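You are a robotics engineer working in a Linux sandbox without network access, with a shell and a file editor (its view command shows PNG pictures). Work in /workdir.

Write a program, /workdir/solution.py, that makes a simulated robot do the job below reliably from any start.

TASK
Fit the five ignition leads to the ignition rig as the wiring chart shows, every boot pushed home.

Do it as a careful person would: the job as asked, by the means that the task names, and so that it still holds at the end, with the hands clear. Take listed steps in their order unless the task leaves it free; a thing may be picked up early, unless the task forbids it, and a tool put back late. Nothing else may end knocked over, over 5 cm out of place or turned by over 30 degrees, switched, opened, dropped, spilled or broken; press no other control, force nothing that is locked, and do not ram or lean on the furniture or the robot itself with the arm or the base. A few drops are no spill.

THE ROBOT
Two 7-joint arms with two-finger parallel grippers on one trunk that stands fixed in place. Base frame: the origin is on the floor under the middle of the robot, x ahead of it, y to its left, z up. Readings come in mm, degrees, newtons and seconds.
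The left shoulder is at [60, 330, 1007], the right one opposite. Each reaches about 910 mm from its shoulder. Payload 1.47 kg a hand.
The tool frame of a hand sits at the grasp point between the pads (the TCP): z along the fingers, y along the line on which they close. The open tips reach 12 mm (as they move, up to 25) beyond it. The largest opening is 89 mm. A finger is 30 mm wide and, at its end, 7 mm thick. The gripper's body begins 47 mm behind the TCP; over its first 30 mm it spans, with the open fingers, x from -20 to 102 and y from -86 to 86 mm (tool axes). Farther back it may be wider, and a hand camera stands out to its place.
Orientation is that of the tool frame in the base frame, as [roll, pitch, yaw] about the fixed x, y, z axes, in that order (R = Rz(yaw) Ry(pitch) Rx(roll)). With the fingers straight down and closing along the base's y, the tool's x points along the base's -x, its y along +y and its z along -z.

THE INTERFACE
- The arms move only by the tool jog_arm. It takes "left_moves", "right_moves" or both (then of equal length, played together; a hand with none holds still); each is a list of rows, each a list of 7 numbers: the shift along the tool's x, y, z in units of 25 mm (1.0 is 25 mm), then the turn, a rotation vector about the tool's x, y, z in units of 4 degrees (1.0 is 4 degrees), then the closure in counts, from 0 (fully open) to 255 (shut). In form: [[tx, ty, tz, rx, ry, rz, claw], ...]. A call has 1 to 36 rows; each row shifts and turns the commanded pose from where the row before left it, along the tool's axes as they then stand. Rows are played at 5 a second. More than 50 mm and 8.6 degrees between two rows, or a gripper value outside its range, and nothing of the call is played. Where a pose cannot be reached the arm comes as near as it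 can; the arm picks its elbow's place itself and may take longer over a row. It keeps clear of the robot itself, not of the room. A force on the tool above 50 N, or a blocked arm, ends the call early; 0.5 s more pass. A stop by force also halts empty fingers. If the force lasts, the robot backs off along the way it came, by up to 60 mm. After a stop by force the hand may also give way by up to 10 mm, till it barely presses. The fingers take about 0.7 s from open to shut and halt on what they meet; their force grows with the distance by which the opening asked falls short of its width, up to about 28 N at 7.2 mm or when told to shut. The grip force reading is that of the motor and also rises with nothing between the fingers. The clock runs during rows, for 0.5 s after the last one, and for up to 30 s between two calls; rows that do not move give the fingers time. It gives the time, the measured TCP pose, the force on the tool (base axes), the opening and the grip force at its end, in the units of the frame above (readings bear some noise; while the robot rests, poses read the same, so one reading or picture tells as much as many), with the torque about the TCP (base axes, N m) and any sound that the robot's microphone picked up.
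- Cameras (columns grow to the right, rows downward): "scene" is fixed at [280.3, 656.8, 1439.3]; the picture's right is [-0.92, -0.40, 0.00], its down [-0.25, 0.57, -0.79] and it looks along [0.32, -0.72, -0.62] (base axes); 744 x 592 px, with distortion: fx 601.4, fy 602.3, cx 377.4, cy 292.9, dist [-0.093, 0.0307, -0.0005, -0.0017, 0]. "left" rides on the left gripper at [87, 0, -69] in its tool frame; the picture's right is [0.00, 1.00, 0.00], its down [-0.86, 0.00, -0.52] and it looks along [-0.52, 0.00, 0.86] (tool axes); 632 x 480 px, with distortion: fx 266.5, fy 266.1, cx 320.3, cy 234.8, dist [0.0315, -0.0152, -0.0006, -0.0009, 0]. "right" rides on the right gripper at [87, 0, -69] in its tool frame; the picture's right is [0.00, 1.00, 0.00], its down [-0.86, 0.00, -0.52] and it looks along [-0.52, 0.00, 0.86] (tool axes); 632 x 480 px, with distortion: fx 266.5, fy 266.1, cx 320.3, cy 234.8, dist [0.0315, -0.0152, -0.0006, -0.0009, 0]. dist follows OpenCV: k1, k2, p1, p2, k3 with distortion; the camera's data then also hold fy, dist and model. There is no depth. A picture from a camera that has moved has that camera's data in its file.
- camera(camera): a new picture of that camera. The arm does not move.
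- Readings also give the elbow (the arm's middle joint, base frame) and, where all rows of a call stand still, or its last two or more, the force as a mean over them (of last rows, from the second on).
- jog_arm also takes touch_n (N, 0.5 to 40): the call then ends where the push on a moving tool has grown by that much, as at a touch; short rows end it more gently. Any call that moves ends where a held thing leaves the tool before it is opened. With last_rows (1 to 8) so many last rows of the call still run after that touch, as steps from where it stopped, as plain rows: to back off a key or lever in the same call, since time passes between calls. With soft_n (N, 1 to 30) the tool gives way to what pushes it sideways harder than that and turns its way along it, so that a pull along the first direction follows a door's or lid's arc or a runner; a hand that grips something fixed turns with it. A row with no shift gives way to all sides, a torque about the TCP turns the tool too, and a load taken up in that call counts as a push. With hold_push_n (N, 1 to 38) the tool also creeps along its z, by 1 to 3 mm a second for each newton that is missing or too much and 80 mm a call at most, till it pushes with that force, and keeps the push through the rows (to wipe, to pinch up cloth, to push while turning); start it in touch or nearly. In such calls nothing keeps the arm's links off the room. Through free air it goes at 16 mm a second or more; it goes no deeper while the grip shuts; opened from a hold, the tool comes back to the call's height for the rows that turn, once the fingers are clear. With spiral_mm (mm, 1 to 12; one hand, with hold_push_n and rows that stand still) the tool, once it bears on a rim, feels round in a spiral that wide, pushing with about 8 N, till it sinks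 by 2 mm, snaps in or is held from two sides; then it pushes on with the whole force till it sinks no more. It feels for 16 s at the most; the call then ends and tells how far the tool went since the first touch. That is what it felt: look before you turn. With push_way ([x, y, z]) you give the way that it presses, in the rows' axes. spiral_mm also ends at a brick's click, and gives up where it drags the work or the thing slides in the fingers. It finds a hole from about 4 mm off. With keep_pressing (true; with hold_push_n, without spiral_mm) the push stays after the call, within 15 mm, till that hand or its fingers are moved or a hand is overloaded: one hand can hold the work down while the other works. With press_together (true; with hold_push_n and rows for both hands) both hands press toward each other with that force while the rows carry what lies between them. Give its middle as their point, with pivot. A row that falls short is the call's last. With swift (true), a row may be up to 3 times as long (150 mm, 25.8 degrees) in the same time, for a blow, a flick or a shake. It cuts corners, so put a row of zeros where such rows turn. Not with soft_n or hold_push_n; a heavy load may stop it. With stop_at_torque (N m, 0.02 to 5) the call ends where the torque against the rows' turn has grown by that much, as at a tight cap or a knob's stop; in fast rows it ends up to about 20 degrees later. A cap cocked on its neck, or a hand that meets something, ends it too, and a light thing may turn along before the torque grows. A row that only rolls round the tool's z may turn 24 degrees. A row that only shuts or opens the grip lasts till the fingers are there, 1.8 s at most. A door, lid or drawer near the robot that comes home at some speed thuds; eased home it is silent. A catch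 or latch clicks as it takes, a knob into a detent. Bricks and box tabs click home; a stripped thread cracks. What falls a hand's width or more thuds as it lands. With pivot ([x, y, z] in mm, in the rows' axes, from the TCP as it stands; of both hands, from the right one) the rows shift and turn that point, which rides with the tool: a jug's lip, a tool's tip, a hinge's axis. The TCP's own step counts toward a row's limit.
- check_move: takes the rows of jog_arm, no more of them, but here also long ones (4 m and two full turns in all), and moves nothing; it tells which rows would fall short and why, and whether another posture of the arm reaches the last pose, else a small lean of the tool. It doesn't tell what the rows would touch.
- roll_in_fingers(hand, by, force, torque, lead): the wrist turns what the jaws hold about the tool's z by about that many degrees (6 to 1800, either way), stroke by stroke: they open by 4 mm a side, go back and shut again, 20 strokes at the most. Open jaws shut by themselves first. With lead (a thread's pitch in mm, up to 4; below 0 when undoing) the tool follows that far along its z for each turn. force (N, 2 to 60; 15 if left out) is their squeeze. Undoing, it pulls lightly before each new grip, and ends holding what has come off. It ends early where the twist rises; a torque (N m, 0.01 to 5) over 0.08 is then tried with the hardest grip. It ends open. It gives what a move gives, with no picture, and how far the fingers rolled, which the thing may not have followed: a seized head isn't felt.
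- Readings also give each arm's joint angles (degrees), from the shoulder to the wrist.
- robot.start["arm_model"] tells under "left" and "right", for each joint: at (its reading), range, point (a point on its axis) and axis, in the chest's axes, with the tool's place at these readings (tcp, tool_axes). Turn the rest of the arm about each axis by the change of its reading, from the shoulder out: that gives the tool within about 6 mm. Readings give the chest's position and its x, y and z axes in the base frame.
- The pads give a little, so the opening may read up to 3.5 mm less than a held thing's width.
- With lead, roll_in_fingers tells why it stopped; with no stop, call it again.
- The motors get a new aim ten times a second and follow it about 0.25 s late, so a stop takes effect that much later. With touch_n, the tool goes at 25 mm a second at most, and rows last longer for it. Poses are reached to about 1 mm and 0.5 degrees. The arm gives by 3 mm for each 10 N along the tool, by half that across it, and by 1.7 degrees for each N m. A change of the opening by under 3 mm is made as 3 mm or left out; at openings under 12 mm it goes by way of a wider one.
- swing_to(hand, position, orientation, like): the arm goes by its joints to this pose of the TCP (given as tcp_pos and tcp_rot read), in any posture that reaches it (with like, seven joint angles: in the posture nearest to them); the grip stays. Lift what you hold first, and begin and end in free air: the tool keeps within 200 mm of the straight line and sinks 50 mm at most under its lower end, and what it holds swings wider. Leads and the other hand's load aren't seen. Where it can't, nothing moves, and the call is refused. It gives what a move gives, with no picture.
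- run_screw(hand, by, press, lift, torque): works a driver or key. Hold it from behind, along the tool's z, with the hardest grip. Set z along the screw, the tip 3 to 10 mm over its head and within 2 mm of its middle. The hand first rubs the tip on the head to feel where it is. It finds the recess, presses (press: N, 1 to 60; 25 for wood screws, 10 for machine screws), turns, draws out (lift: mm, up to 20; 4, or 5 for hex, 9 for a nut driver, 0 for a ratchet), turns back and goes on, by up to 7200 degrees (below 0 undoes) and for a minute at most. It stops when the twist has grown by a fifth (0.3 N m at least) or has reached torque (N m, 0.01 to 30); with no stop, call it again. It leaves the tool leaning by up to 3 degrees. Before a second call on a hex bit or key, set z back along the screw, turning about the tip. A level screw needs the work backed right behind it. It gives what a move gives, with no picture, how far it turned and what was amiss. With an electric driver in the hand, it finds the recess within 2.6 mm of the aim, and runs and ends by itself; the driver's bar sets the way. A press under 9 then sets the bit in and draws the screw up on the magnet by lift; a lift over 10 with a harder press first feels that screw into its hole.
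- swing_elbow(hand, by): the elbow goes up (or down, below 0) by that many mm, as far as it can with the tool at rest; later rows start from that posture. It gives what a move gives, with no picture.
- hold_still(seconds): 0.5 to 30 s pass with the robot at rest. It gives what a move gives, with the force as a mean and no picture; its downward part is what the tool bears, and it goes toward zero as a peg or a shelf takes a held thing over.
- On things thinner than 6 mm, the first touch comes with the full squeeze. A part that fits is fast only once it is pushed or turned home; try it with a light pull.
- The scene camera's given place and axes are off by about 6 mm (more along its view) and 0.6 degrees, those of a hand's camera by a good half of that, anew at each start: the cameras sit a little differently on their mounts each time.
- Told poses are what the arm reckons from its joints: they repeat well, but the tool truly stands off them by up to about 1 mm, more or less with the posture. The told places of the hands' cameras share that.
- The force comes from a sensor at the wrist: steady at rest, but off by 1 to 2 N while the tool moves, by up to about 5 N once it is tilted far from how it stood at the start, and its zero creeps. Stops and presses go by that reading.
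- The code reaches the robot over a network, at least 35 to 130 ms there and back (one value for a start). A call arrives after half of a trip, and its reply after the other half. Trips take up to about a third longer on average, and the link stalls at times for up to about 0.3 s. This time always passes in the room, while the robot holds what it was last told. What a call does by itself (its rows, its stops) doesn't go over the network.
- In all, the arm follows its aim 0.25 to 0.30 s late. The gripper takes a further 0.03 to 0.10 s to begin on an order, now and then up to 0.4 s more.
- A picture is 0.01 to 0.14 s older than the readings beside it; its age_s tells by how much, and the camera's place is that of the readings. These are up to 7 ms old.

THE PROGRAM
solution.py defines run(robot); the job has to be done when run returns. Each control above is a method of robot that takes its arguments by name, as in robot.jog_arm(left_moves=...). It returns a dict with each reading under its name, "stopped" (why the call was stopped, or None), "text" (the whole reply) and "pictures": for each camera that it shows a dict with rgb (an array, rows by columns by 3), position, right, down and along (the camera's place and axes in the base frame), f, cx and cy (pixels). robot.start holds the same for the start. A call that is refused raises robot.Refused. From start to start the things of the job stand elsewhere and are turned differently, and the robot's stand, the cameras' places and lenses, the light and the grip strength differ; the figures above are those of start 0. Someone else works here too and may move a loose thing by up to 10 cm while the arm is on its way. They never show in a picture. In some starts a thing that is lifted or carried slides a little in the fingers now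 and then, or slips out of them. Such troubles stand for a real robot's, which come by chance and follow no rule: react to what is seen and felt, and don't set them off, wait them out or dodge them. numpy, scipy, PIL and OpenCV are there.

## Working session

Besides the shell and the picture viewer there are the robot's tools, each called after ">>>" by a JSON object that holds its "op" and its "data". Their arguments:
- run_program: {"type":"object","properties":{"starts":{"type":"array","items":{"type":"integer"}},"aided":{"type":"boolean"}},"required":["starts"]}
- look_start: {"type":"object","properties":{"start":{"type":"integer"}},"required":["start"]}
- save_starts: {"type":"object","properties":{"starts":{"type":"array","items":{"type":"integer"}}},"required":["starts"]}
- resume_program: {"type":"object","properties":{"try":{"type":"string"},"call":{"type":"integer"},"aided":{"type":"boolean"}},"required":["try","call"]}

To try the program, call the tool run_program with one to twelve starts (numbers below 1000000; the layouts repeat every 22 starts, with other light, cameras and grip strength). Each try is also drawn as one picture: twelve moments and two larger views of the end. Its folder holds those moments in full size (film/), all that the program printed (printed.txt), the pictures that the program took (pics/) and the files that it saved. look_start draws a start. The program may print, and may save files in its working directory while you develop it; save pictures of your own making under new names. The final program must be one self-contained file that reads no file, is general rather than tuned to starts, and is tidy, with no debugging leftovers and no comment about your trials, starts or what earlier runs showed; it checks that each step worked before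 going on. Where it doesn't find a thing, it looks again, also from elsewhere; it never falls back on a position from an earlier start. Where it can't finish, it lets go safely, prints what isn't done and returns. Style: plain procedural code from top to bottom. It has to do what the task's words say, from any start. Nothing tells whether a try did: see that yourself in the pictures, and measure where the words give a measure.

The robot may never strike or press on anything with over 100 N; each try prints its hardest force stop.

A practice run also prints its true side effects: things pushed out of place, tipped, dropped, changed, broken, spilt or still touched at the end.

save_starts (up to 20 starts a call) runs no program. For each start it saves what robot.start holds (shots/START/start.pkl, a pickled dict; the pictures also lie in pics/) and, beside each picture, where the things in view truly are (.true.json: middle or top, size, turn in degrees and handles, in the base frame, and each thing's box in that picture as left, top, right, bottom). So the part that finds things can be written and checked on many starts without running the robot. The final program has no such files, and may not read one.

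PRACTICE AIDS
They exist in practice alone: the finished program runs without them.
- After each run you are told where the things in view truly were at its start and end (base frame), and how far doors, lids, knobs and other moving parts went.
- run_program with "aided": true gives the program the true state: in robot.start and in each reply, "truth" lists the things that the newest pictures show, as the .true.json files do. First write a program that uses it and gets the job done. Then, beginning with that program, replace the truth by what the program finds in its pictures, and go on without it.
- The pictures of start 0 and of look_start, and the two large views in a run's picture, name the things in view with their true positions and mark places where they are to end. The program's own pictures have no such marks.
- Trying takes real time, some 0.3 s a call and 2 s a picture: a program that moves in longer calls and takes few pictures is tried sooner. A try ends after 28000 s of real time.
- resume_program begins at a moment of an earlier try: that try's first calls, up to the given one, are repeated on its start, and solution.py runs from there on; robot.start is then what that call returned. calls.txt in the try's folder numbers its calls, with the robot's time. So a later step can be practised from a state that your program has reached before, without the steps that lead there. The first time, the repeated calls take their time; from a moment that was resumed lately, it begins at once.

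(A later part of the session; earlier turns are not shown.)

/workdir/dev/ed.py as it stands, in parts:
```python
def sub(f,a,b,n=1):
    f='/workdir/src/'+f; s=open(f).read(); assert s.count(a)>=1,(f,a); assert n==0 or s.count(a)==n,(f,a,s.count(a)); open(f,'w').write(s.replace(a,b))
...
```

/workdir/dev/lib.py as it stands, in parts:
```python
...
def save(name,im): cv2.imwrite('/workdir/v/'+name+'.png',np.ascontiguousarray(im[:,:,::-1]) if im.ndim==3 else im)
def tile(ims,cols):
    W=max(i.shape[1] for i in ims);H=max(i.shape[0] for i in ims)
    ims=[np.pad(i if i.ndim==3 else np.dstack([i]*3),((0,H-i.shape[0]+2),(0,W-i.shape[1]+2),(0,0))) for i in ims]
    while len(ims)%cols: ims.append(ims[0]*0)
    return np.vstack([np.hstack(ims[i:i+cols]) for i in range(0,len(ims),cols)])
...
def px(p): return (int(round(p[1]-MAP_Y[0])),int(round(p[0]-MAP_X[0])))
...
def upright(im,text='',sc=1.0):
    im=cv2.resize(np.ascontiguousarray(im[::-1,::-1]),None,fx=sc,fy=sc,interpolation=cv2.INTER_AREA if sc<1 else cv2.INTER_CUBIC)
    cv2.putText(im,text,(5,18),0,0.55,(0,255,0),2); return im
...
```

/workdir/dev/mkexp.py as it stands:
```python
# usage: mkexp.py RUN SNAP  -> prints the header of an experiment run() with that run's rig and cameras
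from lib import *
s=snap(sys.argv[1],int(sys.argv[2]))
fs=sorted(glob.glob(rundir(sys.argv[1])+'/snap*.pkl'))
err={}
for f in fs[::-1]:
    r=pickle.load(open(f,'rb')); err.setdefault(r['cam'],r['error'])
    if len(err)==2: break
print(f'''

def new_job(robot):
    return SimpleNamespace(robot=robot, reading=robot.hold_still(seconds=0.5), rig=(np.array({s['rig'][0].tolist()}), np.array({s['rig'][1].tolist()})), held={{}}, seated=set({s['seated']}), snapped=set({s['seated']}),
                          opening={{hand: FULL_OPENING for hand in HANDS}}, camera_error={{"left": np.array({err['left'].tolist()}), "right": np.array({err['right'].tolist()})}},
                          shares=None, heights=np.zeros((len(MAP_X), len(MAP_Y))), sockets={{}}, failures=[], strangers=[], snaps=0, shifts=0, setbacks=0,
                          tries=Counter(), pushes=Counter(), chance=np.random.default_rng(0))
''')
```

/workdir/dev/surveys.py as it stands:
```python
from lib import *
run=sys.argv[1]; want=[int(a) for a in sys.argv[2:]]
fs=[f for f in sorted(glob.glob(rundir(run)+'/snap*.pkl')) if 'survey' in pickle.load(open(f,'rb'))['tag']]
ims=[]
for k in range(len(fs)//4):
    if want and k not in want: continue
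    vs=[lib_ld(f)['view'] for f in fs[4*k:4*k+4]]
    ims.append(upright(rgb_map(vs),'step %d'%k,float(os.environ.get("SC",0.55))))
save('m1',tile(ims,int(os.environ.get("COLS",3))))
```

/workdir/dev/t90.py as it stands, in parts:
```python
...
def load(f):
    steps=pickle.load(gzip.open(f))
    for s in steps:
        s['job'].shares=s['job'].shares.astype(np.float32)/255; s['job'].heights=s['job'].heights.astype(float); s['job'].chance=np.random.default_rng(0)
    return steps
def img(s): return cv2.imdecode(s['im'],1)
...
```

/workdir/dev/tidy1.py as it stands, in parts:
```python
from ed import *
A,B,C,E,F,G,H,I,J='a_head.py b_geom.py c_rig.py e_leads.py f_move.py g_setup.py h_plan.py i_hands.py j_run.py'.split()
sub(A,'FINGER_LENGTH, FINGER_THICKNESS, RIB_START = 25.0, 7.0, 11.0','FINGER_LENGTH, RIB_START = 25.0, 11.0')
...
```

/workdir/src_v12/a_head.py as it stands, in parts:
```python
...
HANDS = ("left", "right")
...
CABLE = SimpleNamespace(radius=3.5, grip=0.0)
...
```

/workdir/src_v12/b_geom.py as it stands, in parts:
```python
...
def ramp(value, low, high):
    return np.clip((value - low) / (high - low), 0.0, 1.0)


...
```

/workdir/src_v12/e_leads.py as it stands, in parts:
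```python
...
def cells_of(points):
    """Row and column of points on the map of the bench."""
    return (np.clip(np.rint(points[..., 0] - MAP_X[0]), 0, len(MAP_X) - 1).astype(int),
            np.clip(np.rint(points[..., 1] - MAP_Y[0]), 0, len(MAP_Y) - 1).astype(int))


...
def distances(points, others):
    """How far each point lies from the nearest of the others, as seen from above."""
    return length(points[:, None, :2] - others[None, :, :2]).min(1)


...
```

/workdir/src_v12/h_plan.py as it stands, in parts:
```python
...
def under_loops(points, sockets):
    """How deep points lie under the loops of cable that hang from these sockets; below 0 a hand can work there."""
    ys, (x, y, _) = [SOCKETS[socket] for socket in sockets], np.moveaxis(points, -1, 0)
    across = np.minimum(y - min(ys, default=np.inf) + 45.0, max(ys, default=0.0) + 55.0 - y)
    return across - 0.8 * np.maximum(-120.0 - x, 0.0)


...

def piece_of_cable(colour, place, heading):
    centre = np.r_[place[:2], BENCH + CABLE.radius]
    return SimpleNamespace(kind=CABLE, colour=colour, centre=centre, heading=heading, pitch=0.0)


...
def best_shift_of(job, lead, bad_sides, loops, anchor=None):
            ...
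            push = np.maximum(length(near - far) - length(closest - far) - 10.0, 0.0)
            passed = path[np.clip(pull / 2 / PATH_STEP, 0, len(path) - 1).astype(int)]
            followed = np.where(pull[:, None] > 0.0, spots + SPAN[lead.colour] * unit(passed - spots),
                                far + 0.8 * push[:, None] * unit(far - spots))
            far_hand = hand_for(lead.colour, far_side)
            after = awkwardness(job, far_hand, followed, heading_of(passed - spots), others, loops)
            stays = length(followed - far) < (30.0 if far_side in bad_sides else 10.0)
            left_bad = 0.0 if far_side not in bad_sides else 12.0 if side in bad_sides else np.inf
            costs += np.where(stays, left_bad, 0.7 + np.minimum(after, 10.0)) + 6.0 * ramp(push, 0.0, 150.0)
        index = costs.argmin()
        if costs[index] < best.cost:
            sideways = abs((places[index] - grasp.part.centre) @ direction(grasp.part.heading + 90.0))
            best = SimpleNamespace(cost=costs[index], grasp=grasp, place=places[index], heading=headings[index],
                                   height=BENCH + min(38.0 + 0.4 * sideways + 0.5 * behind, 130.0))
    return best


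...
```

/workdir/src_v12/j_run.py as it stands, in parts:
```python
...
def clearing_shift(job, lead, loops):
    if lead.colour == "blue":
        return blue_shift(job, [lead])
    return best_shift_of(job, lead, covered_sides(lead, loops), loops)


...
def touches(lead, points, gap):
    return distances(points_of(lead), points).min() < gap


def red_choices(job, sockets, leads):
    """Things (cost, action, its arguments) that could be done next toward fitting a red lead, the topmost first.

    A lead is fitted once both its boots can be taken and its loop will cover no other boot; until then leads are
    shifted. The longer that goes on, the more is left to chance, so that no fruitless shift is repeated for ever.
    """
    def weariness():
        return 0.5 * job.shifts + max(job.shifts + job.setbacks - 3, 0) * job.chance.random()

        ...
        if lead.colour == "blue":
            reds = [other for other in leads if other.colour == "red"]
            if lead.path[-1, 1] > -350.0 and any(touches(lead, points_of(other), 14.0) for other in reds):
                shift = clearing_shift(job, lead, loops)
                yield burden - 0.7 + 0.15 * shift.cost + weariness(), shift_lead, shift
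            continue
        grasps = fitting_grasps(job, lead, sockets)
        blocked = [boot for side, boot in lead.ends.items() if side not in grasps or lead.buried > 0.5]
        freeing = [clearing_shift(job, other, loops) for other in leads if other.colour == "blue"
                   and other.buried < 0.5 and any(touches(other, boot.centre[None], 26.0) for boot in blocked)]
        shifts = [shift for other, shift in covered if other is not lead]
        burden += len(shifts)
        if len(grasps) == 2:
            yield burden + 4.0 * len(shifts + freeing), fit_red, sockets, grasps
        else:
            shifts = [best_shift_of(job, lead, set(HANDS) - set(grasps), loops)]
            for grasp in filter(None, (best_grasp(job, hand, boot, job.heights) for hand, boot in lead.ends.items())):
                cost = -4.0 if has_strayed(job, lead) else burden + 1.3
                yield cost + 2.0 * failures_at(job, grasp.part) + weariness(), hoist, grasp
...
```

```bash
cd /workdir && cp old/final_candidate_4.py solution.py; sed 's/J \[[^]]*\]//' runs/064_start500044/log.txt | cut -c1-150 | grep -E "STEP|SHIFT|HOIST|UNHOOK|unhook|drag_to|lay_out|SETB|INSERT|REPUSH"; cd dev; SC=0.62 COLS=2 python surveys.py 064_start500044; ls cache | wc -l; python t90.py | tail -n +13
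```

```text
   REPUSH 1 6.25
STEP blue middle coil 0 t 1173.5
   SHIFT 1.4 right blue 8.0 [-170.  -282.   -51.2] -> [-210.  -450.   -59.2] -105 -20
  #48 1195.0 drag_to R [-167.9 -271.4   -1.9] [-102.    -0.2    0.1] F [ 0.6 -0.5  0.4] w 14.9   ['stops so far: 1, the hardest at 50 N']
  #49 1197.4 drag_to R [-174.  -294.9   -1. ] [-102.3   -0.5    0.1] F [1.1 4.6 0.2] w 14.9  row 9 (right hand): the force on the tool changed by as m
   UNHOOK [-176.  -304.2  -19.6]
  #50 1202.8 unhook R [ -68.5 -284.5   16.8] [-75.1   0.2  19.7] F [0.1 0.  0.3] w 14.9   ['stops so far: 1, the hardest at 50 N']
  #51 1207.5 unhook R [  18.8 -264.1   16.8] [-55.  -0.  20.] F [-1.3  2.6 -0.3] w 14.9   ['stops so far: 1, the hardest at 50 N']
  #52 1210.7 unhook R [  57.1 -289.4   15. ] [-49.6  -0.2  20. ] F [-5.1  9.6 -0.5] w 14.9   ['stops so far: 1, the hardest at 50 N']
  #53 1214.7 unhook R [  67.5 -336.8   13.9] [-53.4  -1.6  20.1] F [-3.1  8.8 -0.1] w 14.9  row 17 (right hand): the force on the tool changed by as m
  #54 1216.5 drag_to R [  67.1 -337.2   -2.4] [-53.5  -1.7  20.1] F [-3.3  8.1  0.5] w 14.9   ['stops so far: 1, the hardest at 50 N']
  #55 1222.2 drag_to R [ -34.3 -363.8   -2.7] [-72.3  -1.7  12.5] F [-0.7  8.   0.5] w 14.9  row 25 (right hand): the force on the tool changed by as 
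STEP blue middle coil 0 t 1243.2
   SHIFT 2.2 right blue 8.0 [ -30.  -350.   -51.2] -> [-210.  -450.   -59.2] -113 60
  #77 1264.1 drag_to R [ -34.2 -336.9   77.6] [-77.8  -0.1   0.3] F [ 0.2  1.9 -0.5] w 15.5   ['stops so far: 1, the hardest at 50 N']
  #78 1267.8 drag_to R [ -89.5 -353.    74.4] [-89.5  -0.8  -0.3] F [ 0.6  6.  -1.3] w 15.5  row 15 (right hand): the force on the tool changed by as 
   UNHOOK [ -89.6 -363.2   55.7]
  #79 1272.6 unhook R [ -68.7 -286.    18.1] [-75.3   0.4  20. ] F [ 0.2 -1.2  0.2] w 15.5   ['stops so far: 1, the hardest at 50 N']
  #80 1277.5 unhook R [  19.2 -263.9   17.8] [-54.6  -0.1  20. ] F [ 0.5 -0.9  0.6] w 15.5   ['stops so far: 1, the hardest at 50 N']
  #81 1280.7 unhook R [  58.2 -296.2   17.7] [-50.4  -0.   20.1] F [-0.3  0.1  0.1] w 15.5   ['stops so far: 1, the hardest at 50 N']
  #82 1283.7 unhook R [  62.8 -326.7   15.6] [-52.9  -1.   19.9] F [-2.5  5.3  0. ] w 15.5  row 12 (right hand): the force on the tool changed by as m
  #83 1287.3 drag_to R [  61.  -323.4   75.7] [-53.1  -0.5  20.1] F [-3.3  7.4 -1.7] w 15.5   ['stops so far: 1, the hardest at 50 N']
  #84 1294.1 drag_to R [ -68.5 -359.3   74.9] [-83.5  -0.8   9.7] F [-0.1  7.4 -1.2] w 15.5  row 31 (right hand): the force on the tool changed by as 
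STEP blue middle coil 0 t 1317.9
   HOIST right [ -62.  -360.   -51.2]
  #107 1338.8 lay_out L [-124.   500.9  191.3] [ 7.6 -8.1 -0.2] F [-0.4 -0.1  0.5] w 88.8   ['stops so far: 1, the hardest at 50 N']
  #108 1343.9 lay_out R [ -63.  -347.6   63.2] [-85.1  -0.    0. ] F [ 0.3  1.5 -0.1] w 15.8   ['stops so far: 1, the hardest at 50 N']
  #109 1346.1 lay_out R [ -82.1 -357.8   68.8] [-84.9  -0.6  -0.3] F [ 0.4  5.8 -0.3] w 15.8  row 8 (right hand): the force on the tool changed by as 
  #110 1354.0 lay_out R [-137.6 -303.   218.6] [-88.    0.1  25.9] F [ 1.2  5.6 -4.3] w 15.8   ['stops so far: 1, the hardest at 50 N']
  #111 1358.4 lay_out R [-166.6 -273.2  294.2] [-89.6   0.5  39. ] F [ 2.   7.5 -8. ] w 15.8   ['stops so far: 1, the hardest at 50 N']
  #112 1363.2 lay_out R [-166.5 -183.2  300. ] [-90.6  -0.5  41.1] F [ 0.2 -0.8  0.2] w 15.8   ['stops so far: 1, the hardest at 50 N']
  #113 1370.9 lay_out R [-158.6 -308.3  194.2] [-90.2   0.1  10. ] F [ 0.3 -0.4  0.4] w 15.8   ['stops so far: 1, the hardest at 50 N']
  #114 1378.6 lay_out R [-154.7 -403.2   58.6] [-89.8   0.1  -0. ] F [0.6 0.1 0.6] w 15.8   ['stops so far: 1, the hardest at 50 N']
  #115 1379.4 drag_to R [-154.6 -403.    63.5] [-89.8   0.1   0.1] F [ 0.9 -0.2  0.7] w 15.8   ['stops so far: 1, the hardest at 50 N']
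  #116 1381.5 drag_to R [-174.8 -415.9   63.1] [-89.8   0.1   0.1] F [ 1.1 -0.7  0.5] w 15.8   ['stops so far: 1, the hardest at 50 N']
  #117 1385.9 drag_to R [-174.4 -442.9  -13.8] [-90.2  -0.    0. ] F [ 0.3 -0.4  0.2] w 15.8   ['stops so far: 1, the hardest at 50 N']
STEP red 1 A 1 t 1409.1
SETBACK the loose end for socket A cannot be taken
STEP red 1 A 1 t 1423.2
SETBACK the loose end for socket A cannot be taken
STEP red 1 A 1 t 1438.0
  #160 1459.8 lay_out R [-124.5 -240.5  190.2] [-8.1 -8.   0. ] F [ 0.4 -0.4  0.4] w 88.8   ['right hand out of reach, approached as far as the arm ca
  #161 1462.6 lay_out L [-55.9 325.4  63.1] [ 0.   0.1 -0.2] F [ 0.4 -1.5  0.2] w 16.8   ['stops so far: 1, the hardest at 50 N']
  #162 1470.5 lay_out L [-119.5  486.6   95.6] [35.5 -0.1 -0.1] F [ 0.5 -0.2  0.7] w 16.5   ['stops so far: 1, the hardest at 50 N']
  #163 1478.3 lay_out L [-182.6  650.1  127. ] [72.2 -0.2 -0.1] F [-0.1 -0.2  0.8] w 16.5   ['stops so far: 1, the hardest at 50 N']
  #164 1482.6 lay_out L [-213.7  728.7  140.6] [89.4 -0.3  0.1] F [ 0.6 -2.4  0.1] w 16.5   ['stops so far: 1, the hardest at 50 N']
  #165 1490.4 lay_out L [-201.5  583.6  235.8] [ 89.6   0.2 -10.6] F [ 0.9 -0.3  0.8] w 16.5   ['stops so far: 1, the hardest at 50 N']
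  #166 1498.3 lay_out L [-188.3  436.   331.9] [ 89.6  -0.1 -21.1] F [ 1.1 -0.3  0.8] w 16.5   ['stops so far: 1, the hardest at 50 N']
  #167 1506.1 lay_out L [-177.1  289.1  428.9] [ 89.8  -0.1 -31.9] F [ 1.7 -0.4  0.5] w 16.5   ['stops so far: 1, the hardest at 50 N']
  #168 1512.4 lay_out L [-167.6  176.2  502. ] [ 89.8   0.1 -40.3] F [ 1.4 -1.1  0.9] w 16.5   ['stops so far: 1, the hardest at 50 N']
  #169 1520.2 lay_out L [-167.     2.3  494.2] [ 89.8   0.1 -40.3] F [ 1.6 -0.7  0.8] w 16.5   ['stops so far: 1, the hardest at 50 N']
  #170 1522.5 lay_out L [-166.6  -23.3  493.4] [ 90.   -0.1 -39.8] F [ 2.1 -0.7  0.8] w 16.5   ['stops so far: 1, the hardest at 50 N']
  #171 1530.3 lay_out L [-161.5  121.5  401.6] [ 89.7   0.1 -22.8] F [ 1.4 -0.5  0.5] w 16.5   ['stops so far: 1, the hardest at 50 N']
  #172 1536.2 lay_out L [-157.2  225.5  336. ] [ 89.7   0.2 -10.2] F [ 0.9 -0.5  1. ] w 16.5   ['stops so far: 1, the hardest at 50 N']
  #173 1544.0 lay_out L [-155.8  317.4  189. ] [89.5 -0.1 -4.8] F [ 0.6 -0.2  0.6] w 16.5   ['stops so far: 1, the hardest at 50 N']
  #174 1551.1 lay_out L [-154.5  399.3   59.9] [89.8 -0.1 -0.5] F [ 0.4 -0.7  0.7] w 16.5   ['stops so far: 1, the hardest at 50 N']
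  #175 pic 35 right ['lay_out', 'unplug']
  #176 1553.0 drag_to L [-153.6  399.    63.9] [89.8 -0.  -0.2] F [ 0.7 -0.5  0.8] w 16.5   ['stops so far: 1, the hardest at 50 N']
  #177 1555.2 drag_to L [-175.8  415.1   63.3] [89.8  0.1 -0. ] F [ 0.4 -0.8  0.4] w 16.5   ['stops so far: 1, the hardest at 50 N']
  #178 1559.7 drag_to L [-175.8  441.6  -13. ] [89.8 -0.   0. ] F [ 0.4 -0.6  1.2] w 16.5   ['stops so far: 1, the hardest at 50 N']
STEP red 1 A 0 t 1580.3
   SHIFT 1.1 right red 8.0 [-100.   -66.   -51.2] -> [-210.  -100.   -59.2] -97 21
SETBACK a boot is no longer where it was seen
111
041_start189 6 1A cross [-117. -160.] over 18 {'l': [-126, -102], 'r': [-124, -442]} -> [{'l': [-100, -100], 'r': [-102, -440]}] steps 8
042_start163 0 4C cross [-79.   3.] over -55 {'l': [-44, 224], 'r': [-126, -98]} -> [{'l': [-176, 230], 'r': [-160, -88]}] steps 6
042_start174 5 2D cross [-83. -21.] over -9 {'l': [-116, 130], 'r': [-84, -204]} -> [{'l': [-174, 134], 'r': [-70, -186]}] steps 9
042_start175 0 4C cross [-97. -37.] over -36 {'l': [-12, 136], 'r': [-154, -166]} -> [{'l': [-12, 136], 'r': [-154, -166]}] steps 8
042_start186 2 3B cross [-120. -157.] over 22 {'l': [-110, -128], 'r': [-210, -454]} -> [{'l': [-136, -96], 'r': [-222, -426]}] steps 6
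042_start186 4 1A cross [-146. -152.] over 32 {'l': [-136, -94], 'r': [-222, -426]} -> [{'l': [-178, -76], 'r': [-224, -410]}] steps 6
055_start170 3 2D cross [-119. -208.] over 15 {'l': [-110, -126], 'r': [-138, -460]} -> [{'l': [-178, -102], 'r': [-142, -438]}] steps 6
055_start252 2 3B cross [-123. -150.] over 26 {'l': [-110, -122], 'r': [-222, -442]} -> [{'l': [-136, -92], 'r': [-232, -414]}] steps 6
055_start252 4 1A cross [-148. -158.] over 35 {'l': [-136, -92], 'r': [-232, -414]} -> [{'l': [-180, -64], 'r': [-240, -398]}] steps 6
055_start296 2 3B cross [-121. -147.] over 15 {'l': [-110, -118], 'r': [-218, -442]} -> [{'l': [-130, -88], 'r': [-234, -408]}] steps 6
055_start296 4 1A cross [-151. -162.] over 12 {'l': [-130, -86], 'r': [-234, -408]} -> [{'l': [-194, -40], 'r': [-256, -370]}] steps 6
055_start365 0 4C cross [-44.  84.] over -17 {'l': [-104, 182], 'r': [-6, -128]} -> [{'l': [-208, 158], 'r': [-14, -122]}] steps 6
056_start500021 3 3B cross [-58. -18.] over -44 {'l': [-18, 106], 'r': [-88, -218]} -> [{'r': [-102, -158]}] steps 18
056_start500021 6 2D cross [-241. -157.] over -72 {'l': [-174, -242], 'r': [-192, -302]} -> [{'r': [-188, -300]}] steps 18
059_start500030 5 2D cross [-118. -160.] over -36 {'r': [-182, -450]} -> [{'l': [-112, -114], 'r': [-182, -450]}] steps 8
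059_start500036 4 4C cross [-132.  -42.] over -60 {'r': [-64, -232]} -> [{'l': [-144, 90], 'r': [-98, -240]}] steps 10
059_start500036 8 1A cross [-163. -144.] over 21 {'l': [-154, -98], 'r': [-210, -434]} -> [{'l': [-184, -84], 'r': [-216, -420]}] steps 10
060_start500039 0 4C cross [-81. -68.] over -17 {'l': [-178, 58], 'r': [-32, -240]} -> [{'l': [-210, 60], 'r': [-24, -224]}] steps 7
060_start500040 0 4C cross [-95. -52.] over -60 {'l': [-72, 176], 'r': [-96, -156]} -> [{'l': [-72, 178], 'r': [-96, -154]}] steps 7
060_start500043 8 2D cross [ -91. -128.] over 17 {'l': [-82, -94], 'r': [-174, -420]} -> [{'l': [-206, -32], 'r': [-190, -368]}] steps 12
060_start500044 9 2D cross [-179. -185.] over 4 {'l': [-208, -74], 'r': [-164, -408]} -> [{'l': [-148, 20], 'r': [-154, -316]}] steps 18
060_start500044 15 1A cross [-142.  -42.] over 8 {'l': [-134, -16], 'r': [-188, -346]} -> [{'l': [-98, 50], 'r': [-168, -278]}] steps 18
060_start500045 1 3B cross [-136.   74.] over -33 {'l': [-148, 140], 'r': [-78, -190]} -> [{'l': [-224, 128], 'r': [-60, -168]}] steps 8
060_start500047 0 4C cross [-79.  15.] over -46 {'l': [-44, 224], 'r': [-126, -98]} -> [{'l': [-174, 232], 'r': [-164, -84]}] steps 6
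060_start500048 2 3B cross [-126. -147.] over 23 {'l': [-116, -118], 'r': [-220, -442]} -> [{'l': [-136, -90], 'r': [-224, -416]}] steps 6
060_start500048 4 1A cross [-147. -152.] over 25 {'l': [-136, -90], 'r': [-224, -416]} -> [{'l': [-178, -62], 'r': [-240, -398]}] steps 6
320
```

View /workdir/v/m1.png

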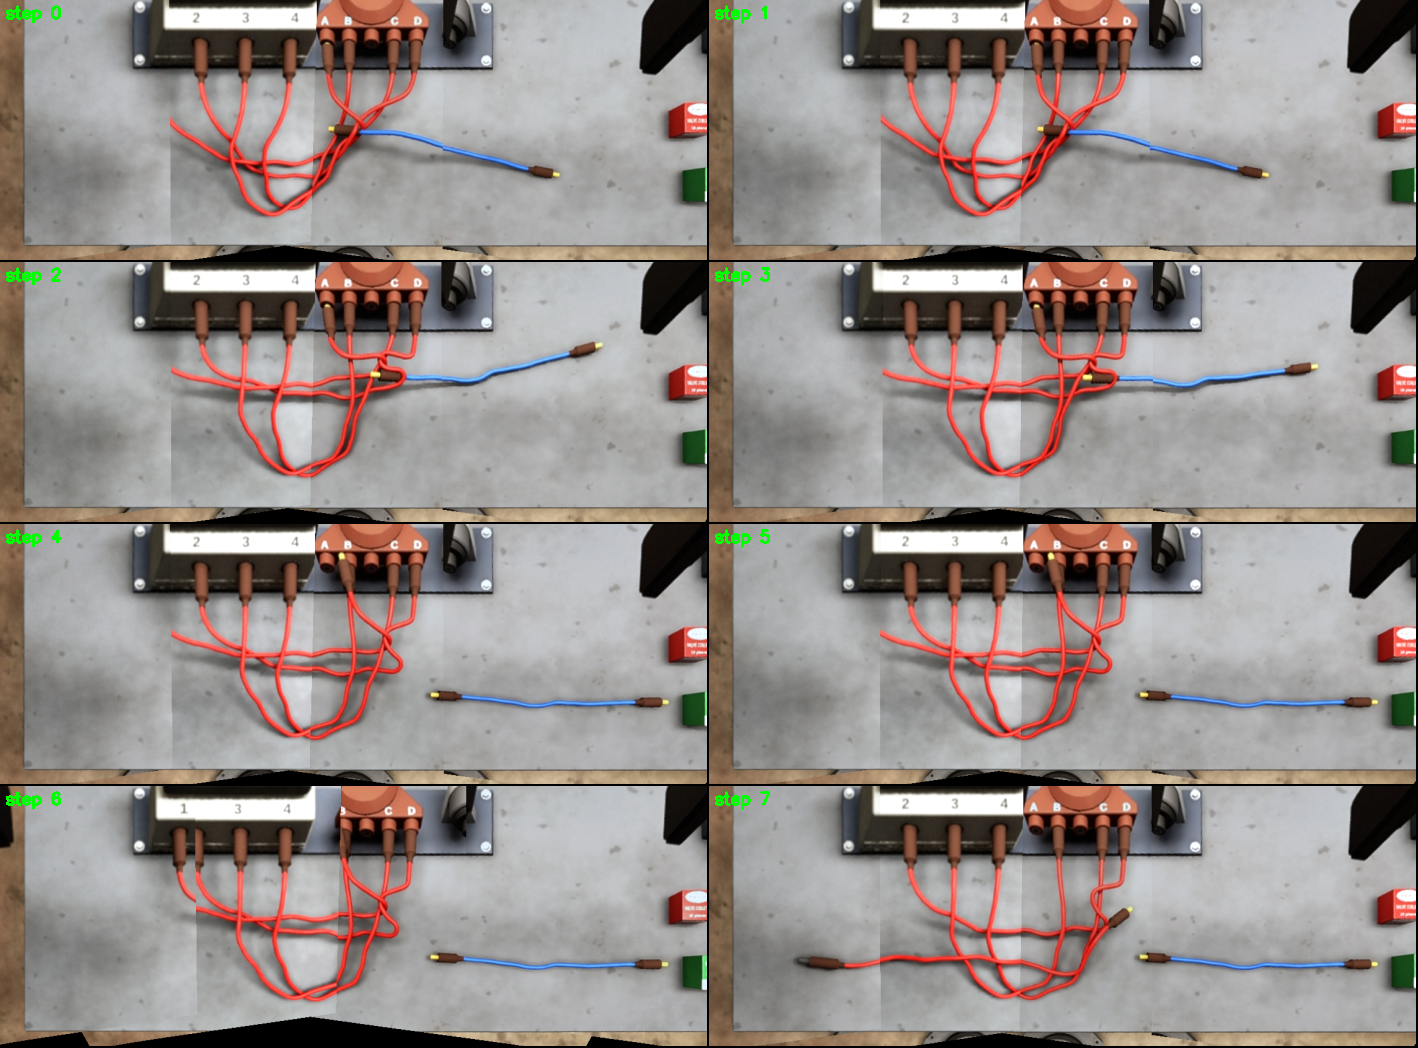

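```bash
cd /workdir/dev && cat > p_tmp.py <<'E'
from ed import *
sub('h_plan.py','''            costs += np.where(stays, left_bad, 0.7 + np.minimum(after, 10.0)) + 6.0 * ramp(push, 0.0, 150.0)
''','''            costs += np.where(stays, left_bad, 0.7 + np.minimum(after, 10.0)) + 6.0 * ramp(push, 0.0, 150.0)
            if lead.colour == "blue":
                costs += CROSS * crosses_leads(others, followed, spots, job.seated)
''')
sub('h_plan.py','''def piece_of_cable(''','''CROSS = 4.0
def crosses_leads(heights, starts, ends, loops):
    """Whether the middle part of a lead from each start to each end would lie across a lead beside the loops."""
    points = starts + np.linspace(0.2, 0.8, 60)[:, None, None] * (ends - starts)
    crowded = cv2.blur(np.minimum(heights, 1.0), (9, 9))[cells_of(points)] > 0.3
    return np.any(crowded & (under_loops(points, loops) < 20.0), 0)


def piece_of_cable(''')
sub('j_run.py','''        freeing = [clearing_shift(job, other, loops) for other in leads if other.colour == "blue"
                   and other.buried < 0.5 and any(touches(other, boot.centre[None], 26.0) for boot in blocked)]
''','''        freeing = [clearing_shift(job, other, loops) for other in leads if other.colour == "blue" and other.buried < 0.5
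                   and (CROSS and lies_across(other, lead) or any(touches(other, boot.centre[None], 26.0) for boot in blocked))]
''')
sub('j_run.py','''def red_choices(''','''def lies_across(lead, other):
    """Whether a lead crosses another so far from its own ends that it would be carried along with it."""
    return distances(lead.path[12:-12], other.path).min() < 2.0 * CABLE.radius


def red_choices(''')
E
python p_tmp.py; cat > t91.py <<'E'
import lib
from t90 import *
cv2.setNumThreads(1)
order=[('4','C'),('3','B'),('2','D'),('1','A')]
def desc(c):
    if c[1] is fit_red: return ('fit',tuple(c[3]['right'].part.centre[:2].round()))
    if c[1] is hoist: return ('hoist',tuple(c[2].part.centre[:2].round()))
    if c[2].cost==np.inf: return ('none',)
    return ('shift',tuple(c[2].grasp.part.centre[:2].round()),tuple(c[2].place[:2].round()))
part=int(sys.argv[1]); out=[]
for f in sorted(glob.glob('cache/0[56]*.pkl'))[part::2]:
    for k,s in enumerate(load(f)):
        job,leads=s['job'],s['leads']
        nxt=[o for o in order if not set(o)<=job.seated]
        if not nxt or set(nxt[0])&job.seated: continue
        res=[]
        for lib.CROSS in (0.0,4.0):
            cs=list(red_choices(job,dict(zip(HANDS,nxt[0])),leads))
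            res.append(desc(min(cs,key=lambda c:c[0])) if cs else ('none',))
        if res[0]!=res[1]:
            im=img(s)
            for r,col in zip(res,((255,255,0),(0,255,0))):
                if len(r)>1: cv2.circle(im,px(r[1]),12,col,2)
                if len(r)>2: cv2.arrowedLine(im,px(r[1]),px(r[2]),col,2,tipLength=0.08)
            out.append(upright(im,'%s %d %s/%s'%(f[6:-4],k,res[0][0],res[1][0]),0.55))
            print(f,k,[[x if isinstance(x,str) else [int(v) for v in x] for x in r] for r in res],flush=True)
pickle.dump(out,open('t91_%d.pkl'%part,'wb'))
E
export OMP_NUM_THREADS=1; time (timeout 560 python t91.py 0 > o0.txt & timeout 560 python t91.py 1 > o1.txt; wait); cat o0.txt o1.txt; python -c "
from lib import *
ims=sum([pickle.load(open('t91_%d.pkl'%i,'rb')) for i in (0,1)],[]); print(len(ims)); save('m1',tile(ims[:18],3))"
```

```text
cache/055_start170.pkl 0 [['shift', [-76, -166], [-140, -460]], ['shift', [-76, -166], [-200, -450]]]
cache/055_start170.pkl 3 [['fit', [-88, -280]], ['shift', [-110, -126], [-220, -140]]]
cache/055_start252.pkl 0 [['shift', [-96, -128], [-220, -440]], ['shift', [-96, -128], [-160, -460]]]
cache/055_start252.pkl 4 [['fit', [-126, -242]], ['shift', [-136, -92], [-210, -90]]]
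cache/055_start296.pkl 0 [['shift', [-94, -128], [-220, -440]], ['shift', [-94, -128], [-160, -460]]]
cache/055_start296.pkl 4 [['fit', [-126, -238]], ['shift', [-130, -86], [-210, -80]]]
cache/059_start500032.pkl 0 [['shift', [-78, -166], [-140, -460]], ['shift', [-78, -166], [-200, -450]]]
cache/059_start500032.pkl 3 [['shift', [-112, -122], [-90, -130]], ['shift', [-112, -122], [-220, -140]]]
cache/060_start500044.pkl 9 [['fit', [-194, -216]], ['fit', [-116, -186]]]
cache/060_start500048.pkl 0 [['shift', [-94, -128], [-220, -440]], ['shift', [-94, -128], [-160, -460]]]
10
real	2m5.439s
user	3m41.510s
sys	0m4.698s
```

View /workdir/v/m1.png

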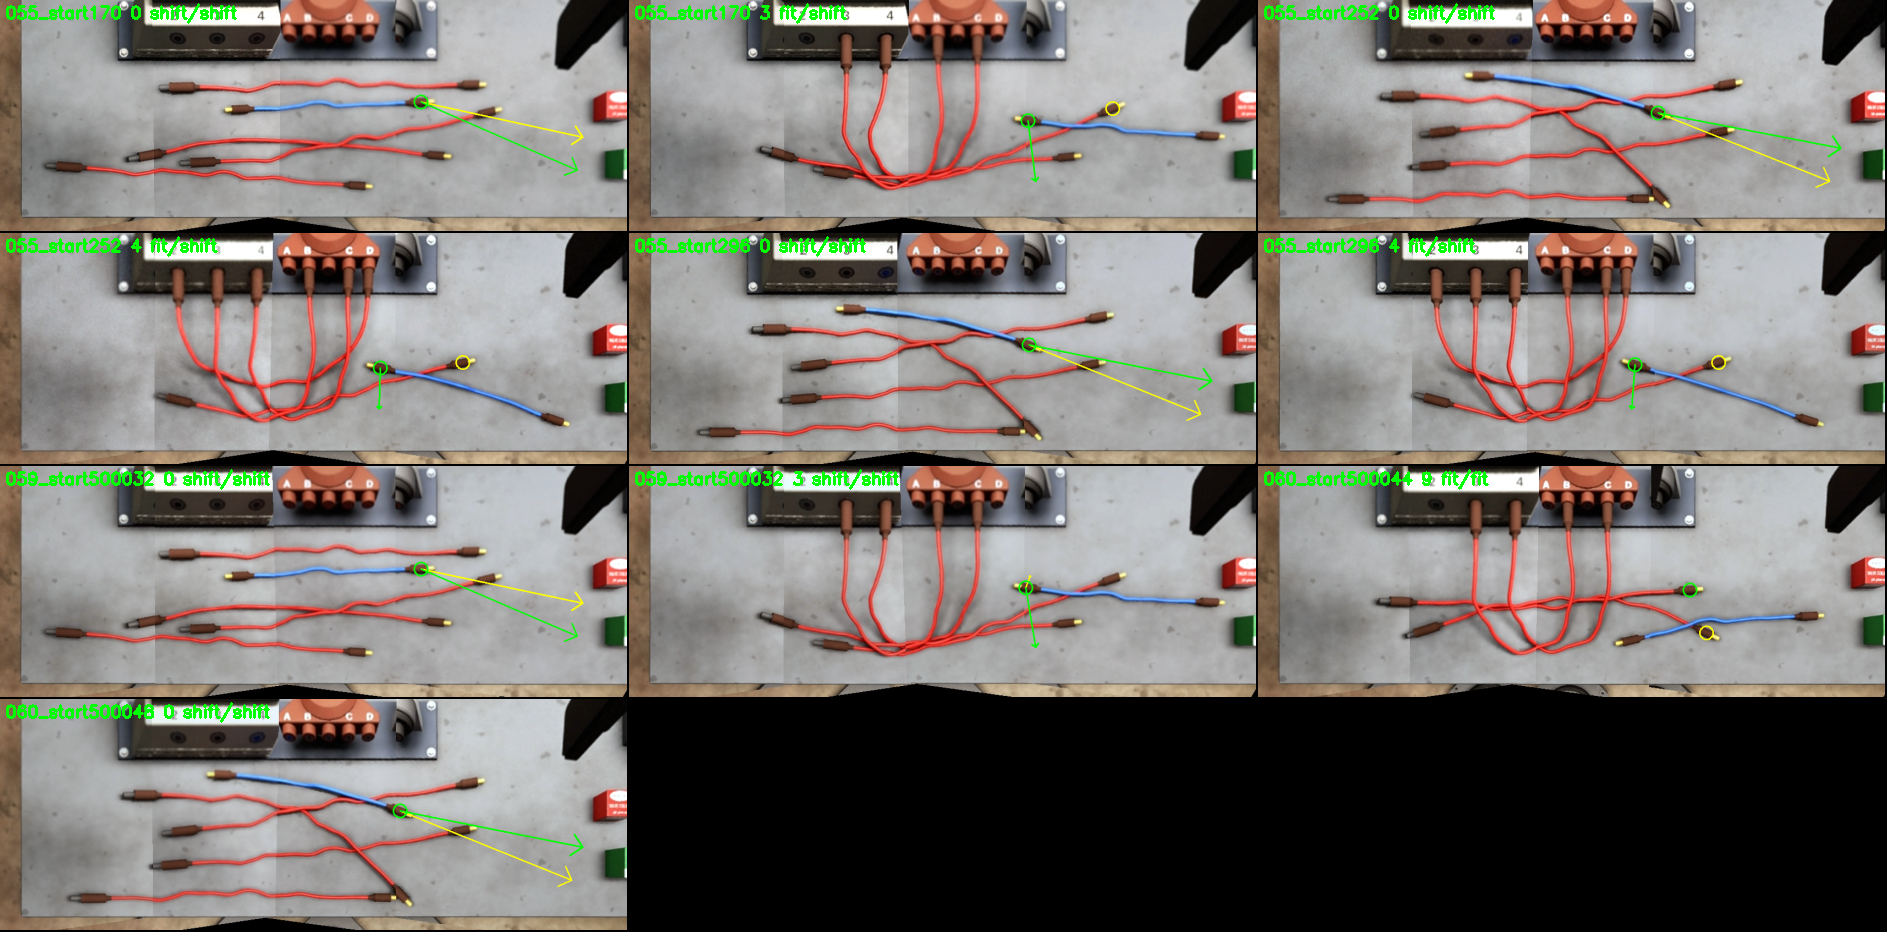

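```bash
cd /workdir/dev && cat > p_tmp.py <<'E'
from ed import *
sub('h_plan.py','CROSS = 4.0\n','')
sub('h_plan.py','CROSS * crosses','4.0 * crosses')
sub('j_run.py','''                   and (CROSS and lies_across(other, lead) or any(touches(other, boot.centre[None], 26.0) for boot in blocked))]''',
'''                   and (lies_across(other, lead) or any(touches(other, boot.centre[None], 26.0) for boot in blocked))]''')
E
python p_tmp.py; python mkexp.py 060_start500044 92 > exp.py; cat exp_go.py >> exp.py; echo "MOST_STEPS = 10" >> exp.py; cd ..; ./build.sh dev dev/exp.py; python - <<'E'
t=0;out=[]
for l in open('/workdir/runs/060_start500044/calls.txt'):
    n,tt,_,name=l.split()[:4]; n=int(n); tt=float(tt)
    if 42<n<=421: out.append(('\n%d C'%n) if name=='camera' else ('S' if name=='swing_to' else '')+'%.1f'%(tt-t))
    t=tt
print(' '.join(out))
E
```

```text
1734 solution.py
13.8 
44 C 3.7 
46 C 3.2 3.1 1.2 2.7 3.4 1.9 1.8 1.5 0.8 1.5 1.6 3.3 2.3 
60 C 2.3 
62 C 2.3 
64 C 2.3 
66 C 11.8 
68 C 4.0 
70 C 2.8 3.0 1.3 4.2 7.9 5.4 3.7 1.8 1.3 0.8 1.5 1.6 3.9 2.2 
85 C 2.3 
87 C 2.3 
89 C 2.3 
91 C 11.3 
93 C 3.3 
95 C 3.2 3.1 1.2 3.7 
100 C 1.9 1.3 1.4 1.7 3.6 3.5 2.2 
108 C 2.3 
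110 C 2.3 
112 C 2.3 
114 C 12.5 
116 C 3.5 
118 C 3.5 3.1 1.2 3.7 
123 C 3.6 
125 C 3.6 3.5 0.9 1.2 1.7 2.6 2.1 3.6 1.5 3.0 
136 C 1.7 2.4 1.0 0.8 0.9 0.8 0.9 0.8 0.8 0.9 1.2 1.5 2.6 3.5 3.2 
152 C 2.7 2.7 0.8 1.1 0.8 0.9 0.8 0.9 0.8 0.9 0.8 0.9 0.8 0.9 1.2 1.5 2.8 0.8 0.9 2.2 
173 C 2.4 
175 C 2.3 
177 C 2.5 
179 C 10.0 
181 C 3.7 
183 C 3.0 3.1 1.2 4.1 
188 C 3.9 
190 C 4.6 3.0 1.5 1.6 3.0 2.1 4.0 1.6 3.2 
200 C 1.1 
202 C 1.8 2.7 0.8 0.8 0.9 0.8 0.9 0.8 0.9 0.8 0.9 0.8 0.9 0.8 0.9 0.8 0.9 0.8 0.9 0.8 0.9 0.8 2.1 1.5 2.6 2.8 3.3 
230 C 1.9 2.4 0.9 0.8 0.9 0.8 0.9 0.8 0.9 0.8 0.9 0.8 0.9 0.8 1.7 1.4 2.6 0.9 2.7 S2.1 2.3 
252 C 2.3 
254 C 2.3 
256 C 2.3 
258 C 9.2 
260 C 3.5 
262 C 3.0 3.1 1.4 2.0 0.8 1.5 1.4 3.9 2.2 
272 C 2.3 
274 C 2.3 
276 C 2.4 
278 C 9.0 
280 C 3.5 
282 C 3.1 3.0 1.5 4.2 5.7 3.6 2.2 1.0 0.9 1.4 1.7 3.0 S2.1 2.2 
297 C 2.4 
299 C 2.3 
301 C 2.3 
303 C 9.6 
305 C 3.5 
307 C 3.3 3.0 1.3 2.2 2.3 1.6 1.9 1.2 1.5 1.6 3.7 0.8 2.3 
321 C 2.3 
323 C 2.3 
325 C 2.2 
327 C 8.6 
329 C 3.1 
331 C 2.8 3.0 1.3 4.3 6.0 3.7 1.8 1.3 1.4 1.8 3.6 0.9 2.2 
345 C 2.2 
347 C 2.3 
349 C 2.3 
351 C 8.9 
353 C 3.5 
355 C 3.2 3.1 1.3 4.4 
360 C 4.2 
362 C 3.1 3.0 1.0 1.6 4.4 2.1 4.4 1.5 3.0 
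372 C 1.1 
374 C 1.9 2.6 0.9 0.8 0.9 0.8 0.9 0.8 0.9 0.8 0.9 0.8 1.7 1.4 2.5 2.5 3.2 
392 C 1.9 2.5 0.8 1.0 0.9 0.8 0.9 0.8 0.9 0.8 0.9 0.8 0.9 0.8 0.9 0.8 1.3 1.4 2.4 0.8 0.9 2.2 
415 C 2.3 
417 C 2.3 
419 C 2.3 
421 C
```

>>> {"op": "resume_program", "data": {"try": "060_start500044", "call": 421}}

```text
start 500044: the program ran to its end; ended at 1167 s after 217 calls; force stops 0; side effects: none; picture: runs/065_start500044/film.png
truly, at the start (base frame, mm): plug lead middle [488.0, -86.0, 744.0]; long boot middle [554.0, 181.0, 750.0], turned 175.0 degrees; short boot middle [430.0, -343.0, 750.0], turned -177.0 degrees; plug lead middle [407.0, 33.0, 744.0]; long boot middle [392.0, 307.0, 748.0], turned 3.0 degrees; short boot middle [416.0, -230.0, 747.0], turned 3.0 degrees; plug lead middle [465.0, -1.0, 744.0]; long boot middle [465.0, 273.0, 748.0], turned -1.0 degrees; short boot middle [445.0, -263.0, 754.0], turned 7.0 degrees; plug lead middle [464.0, -15.0, 748.0]; long boot middle [485.0, 257.0, 748.0], turned 171.0 degrees; short boot middle [487.0, -276.0, 747.0], turned -173.0 degrees; coil lead middle [586.0, -110.0, 744.0]; short boot middle [583.0, 58.0, 747.0], turned 1.0 degrees; short boot middle [587.0, -279.0, 747.0], turned 1.0 degrees
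truly, at the end (base frame, mm): plug lead middle [492.0, -14.0, 773.0]; long boot middle [607.0, 150.0, 798.0], turned 93.0 degrees; short boot middle [610.0, -174.0, 798.0], turned -91.0 degrees; plug lead middle [479.0, -22.0, 772.0]; long boot middle [606.0, 30.0, 798.0], turned -90.0 degrees; short boot middle [610.0, -145.0, 797.0], turned 95.0 degrees; plug lead middle [472.0, 19.0, 774.0]; long boot middle [607.0, 90.0, 798.0], turned -90.0 degrees; short boot middle [610.0, -85.0, 798.0], turned 90.0 degrees; plug lead middle [489.0, 49.0, 776.0]; long boot middle [607.0, 210.0, 798.0], turned 93.0 degrees; short boot middle [610.0, -55.0, 797.0], turned -85.0 degrees; coil lead middle [521.0, -185.0, 793.0]; short boot middle [610.0, -115.0, 798.0], turned 90.0 degrees; short boot middle [610.0, -255.0, 798.0], turned 90.0 degrees; box of valve collets middle [530.0, -620.0, 756.0], turned -90.0 degrees
['1', '2', '3', '4', 'A', 'B', 'C', 'D', 'coil', 'middle']
```

```bash
cd /workdir && cp old/final_candidate_4.py solution.py; sed 's/J \[[^]]*\]//' runs/065_start500044/log.txt | cut -c1-130 | grep -E "STEP|SHIFT|HOIST|UNHOOK|unhook|drag_to|SETB|INSERT|REPUSH"; cd dev; SC=0.62 COLS=2 python surveys.py 065_start500044
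```

```text
STEP red 1 A 0 t 791.8
   SHIFT 3.8 right blue 8.0 [-154.  -316.   -51.2] -> [-200.  -440.   -59.2] -100 -8
  #19 814.2 drag_to R [-151.1 -304.    10.4] [-98.7  -0.    0.1] F [ 0.1 -0.2 -0.2] w 15.2   ['stops so far: 1, the hardest at 50 
  #20 818.6 drag_to R [-178.1 -367.4    9.1] [-99.   -0.6  -0.1] F [ 0.7  6.2 -0.1] w 15.2  row 19 (right hand): the force on the 
   UNHOOK [-179.7 -377.    -9.5]
  #21 825.2 unhook R [ -67.6 -286.5   17.8] [-75.2   0.4  19.8] F [ 0.  -1.   0.1] w 15.2   ['stops so far: 1, the hardest at 50 N
  #22 829.9 unhook R [  19.5 -264.9   17.4] [-55.    0.2  20. ] F [-0.3 -0.9  0.2] w 15.2   ['stops so far: 1, the hardest at 50 N
  #23 833.1 unhook R [  58.2 -296.5   18.2] [-50.1  -0.1  20.1] F [-1.1  1.5 -0.7] w 15.2   ['stops so far: 1, the hardest at 50 N
  #24 837.0 unhook R [  70.  -365.8   17.4] [-55.    0.1  20.1] F [ 0.1 -0.2  0. ] w 15.2   ['stops so far: 1, the hardest at 50 N
  #25 838.4 drag_to R [  69.6 -365.4    8.5] [-55.    0.1  20.1] F [-0.1 -0.4  0.1] w 15.2   ['stops so far: 1, the hardest at 50 
  #26 846.3 drag_to R [ -98.9 -402.    10. ] [-83.4  -0.    7.4] F [ 0.5 -0.1  0. ] w 15.2   ['stops so far: 1, the hardest at 50 
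  #27 851.1 drag_to R [-197.1 -423.4   10.6] [-99.8   0.    0.1] F [ 0.7 -0.1 -0.1] w 15.2   ['stops so far: 1, the hardest at 50 
  #28 853.2 drag_to R [-198.2 -429.5  -12.3] [-100.3   -0.     0.1] F [ 0.3  0.3 -0.2] w 15.2   ['stops so far: 1, the hardest at 
STEP red 1 A 0 t 873.5
   SHIFT 1.5 right blue 8.0 [-120.  -110.   -51.2] -> [-180.  -110.   -59.2] 90 2
  #50 895.6 drag_to R [-125.2 -120.4   20.5] [-108.    -1.8    0. ] F [ 0.2 -0.2 -0.2] w 14.9   ['stops so far: 1, the hardest at 
  #51 899.0 drag_to R [-180.3 -130.6   20.2] [-90.2  -0.1  -0.3] F [-0.2 -0.4 -0.5] w 14.9   ['stops so far: 1, the hardest at 50 
  #52 901.5 drag_to R [-180.1 -120.7  -12.8] [-89.9  -0.    0.3] F [ 0.6 -0.2  0. ] w 14.9   ['stops so far: 1, the hardest at 50 
STEP red 1 A 0 t 921.5
   INSERT A 0.0 0.0 [ 1.1  0.4 -0.9] [-4.5  0.3  1.5]
   INSERT 1 0.0 0.0 [ 0.3  0.3 -0.4] [-0.6 -2.  -1.3]
STEP blue middle coil 0 t 1029.5
   INSERT middle 0.0 0.0 [ 0.8  0.2 -0.6] [-2.8 -0.  -0.4]
STEP blue middle coil 1 t 1101.1
   INSERT coil 0.0 0.0 [ 1.8  0.1 -1.1] [-3.6  0.7 -0.7]
```

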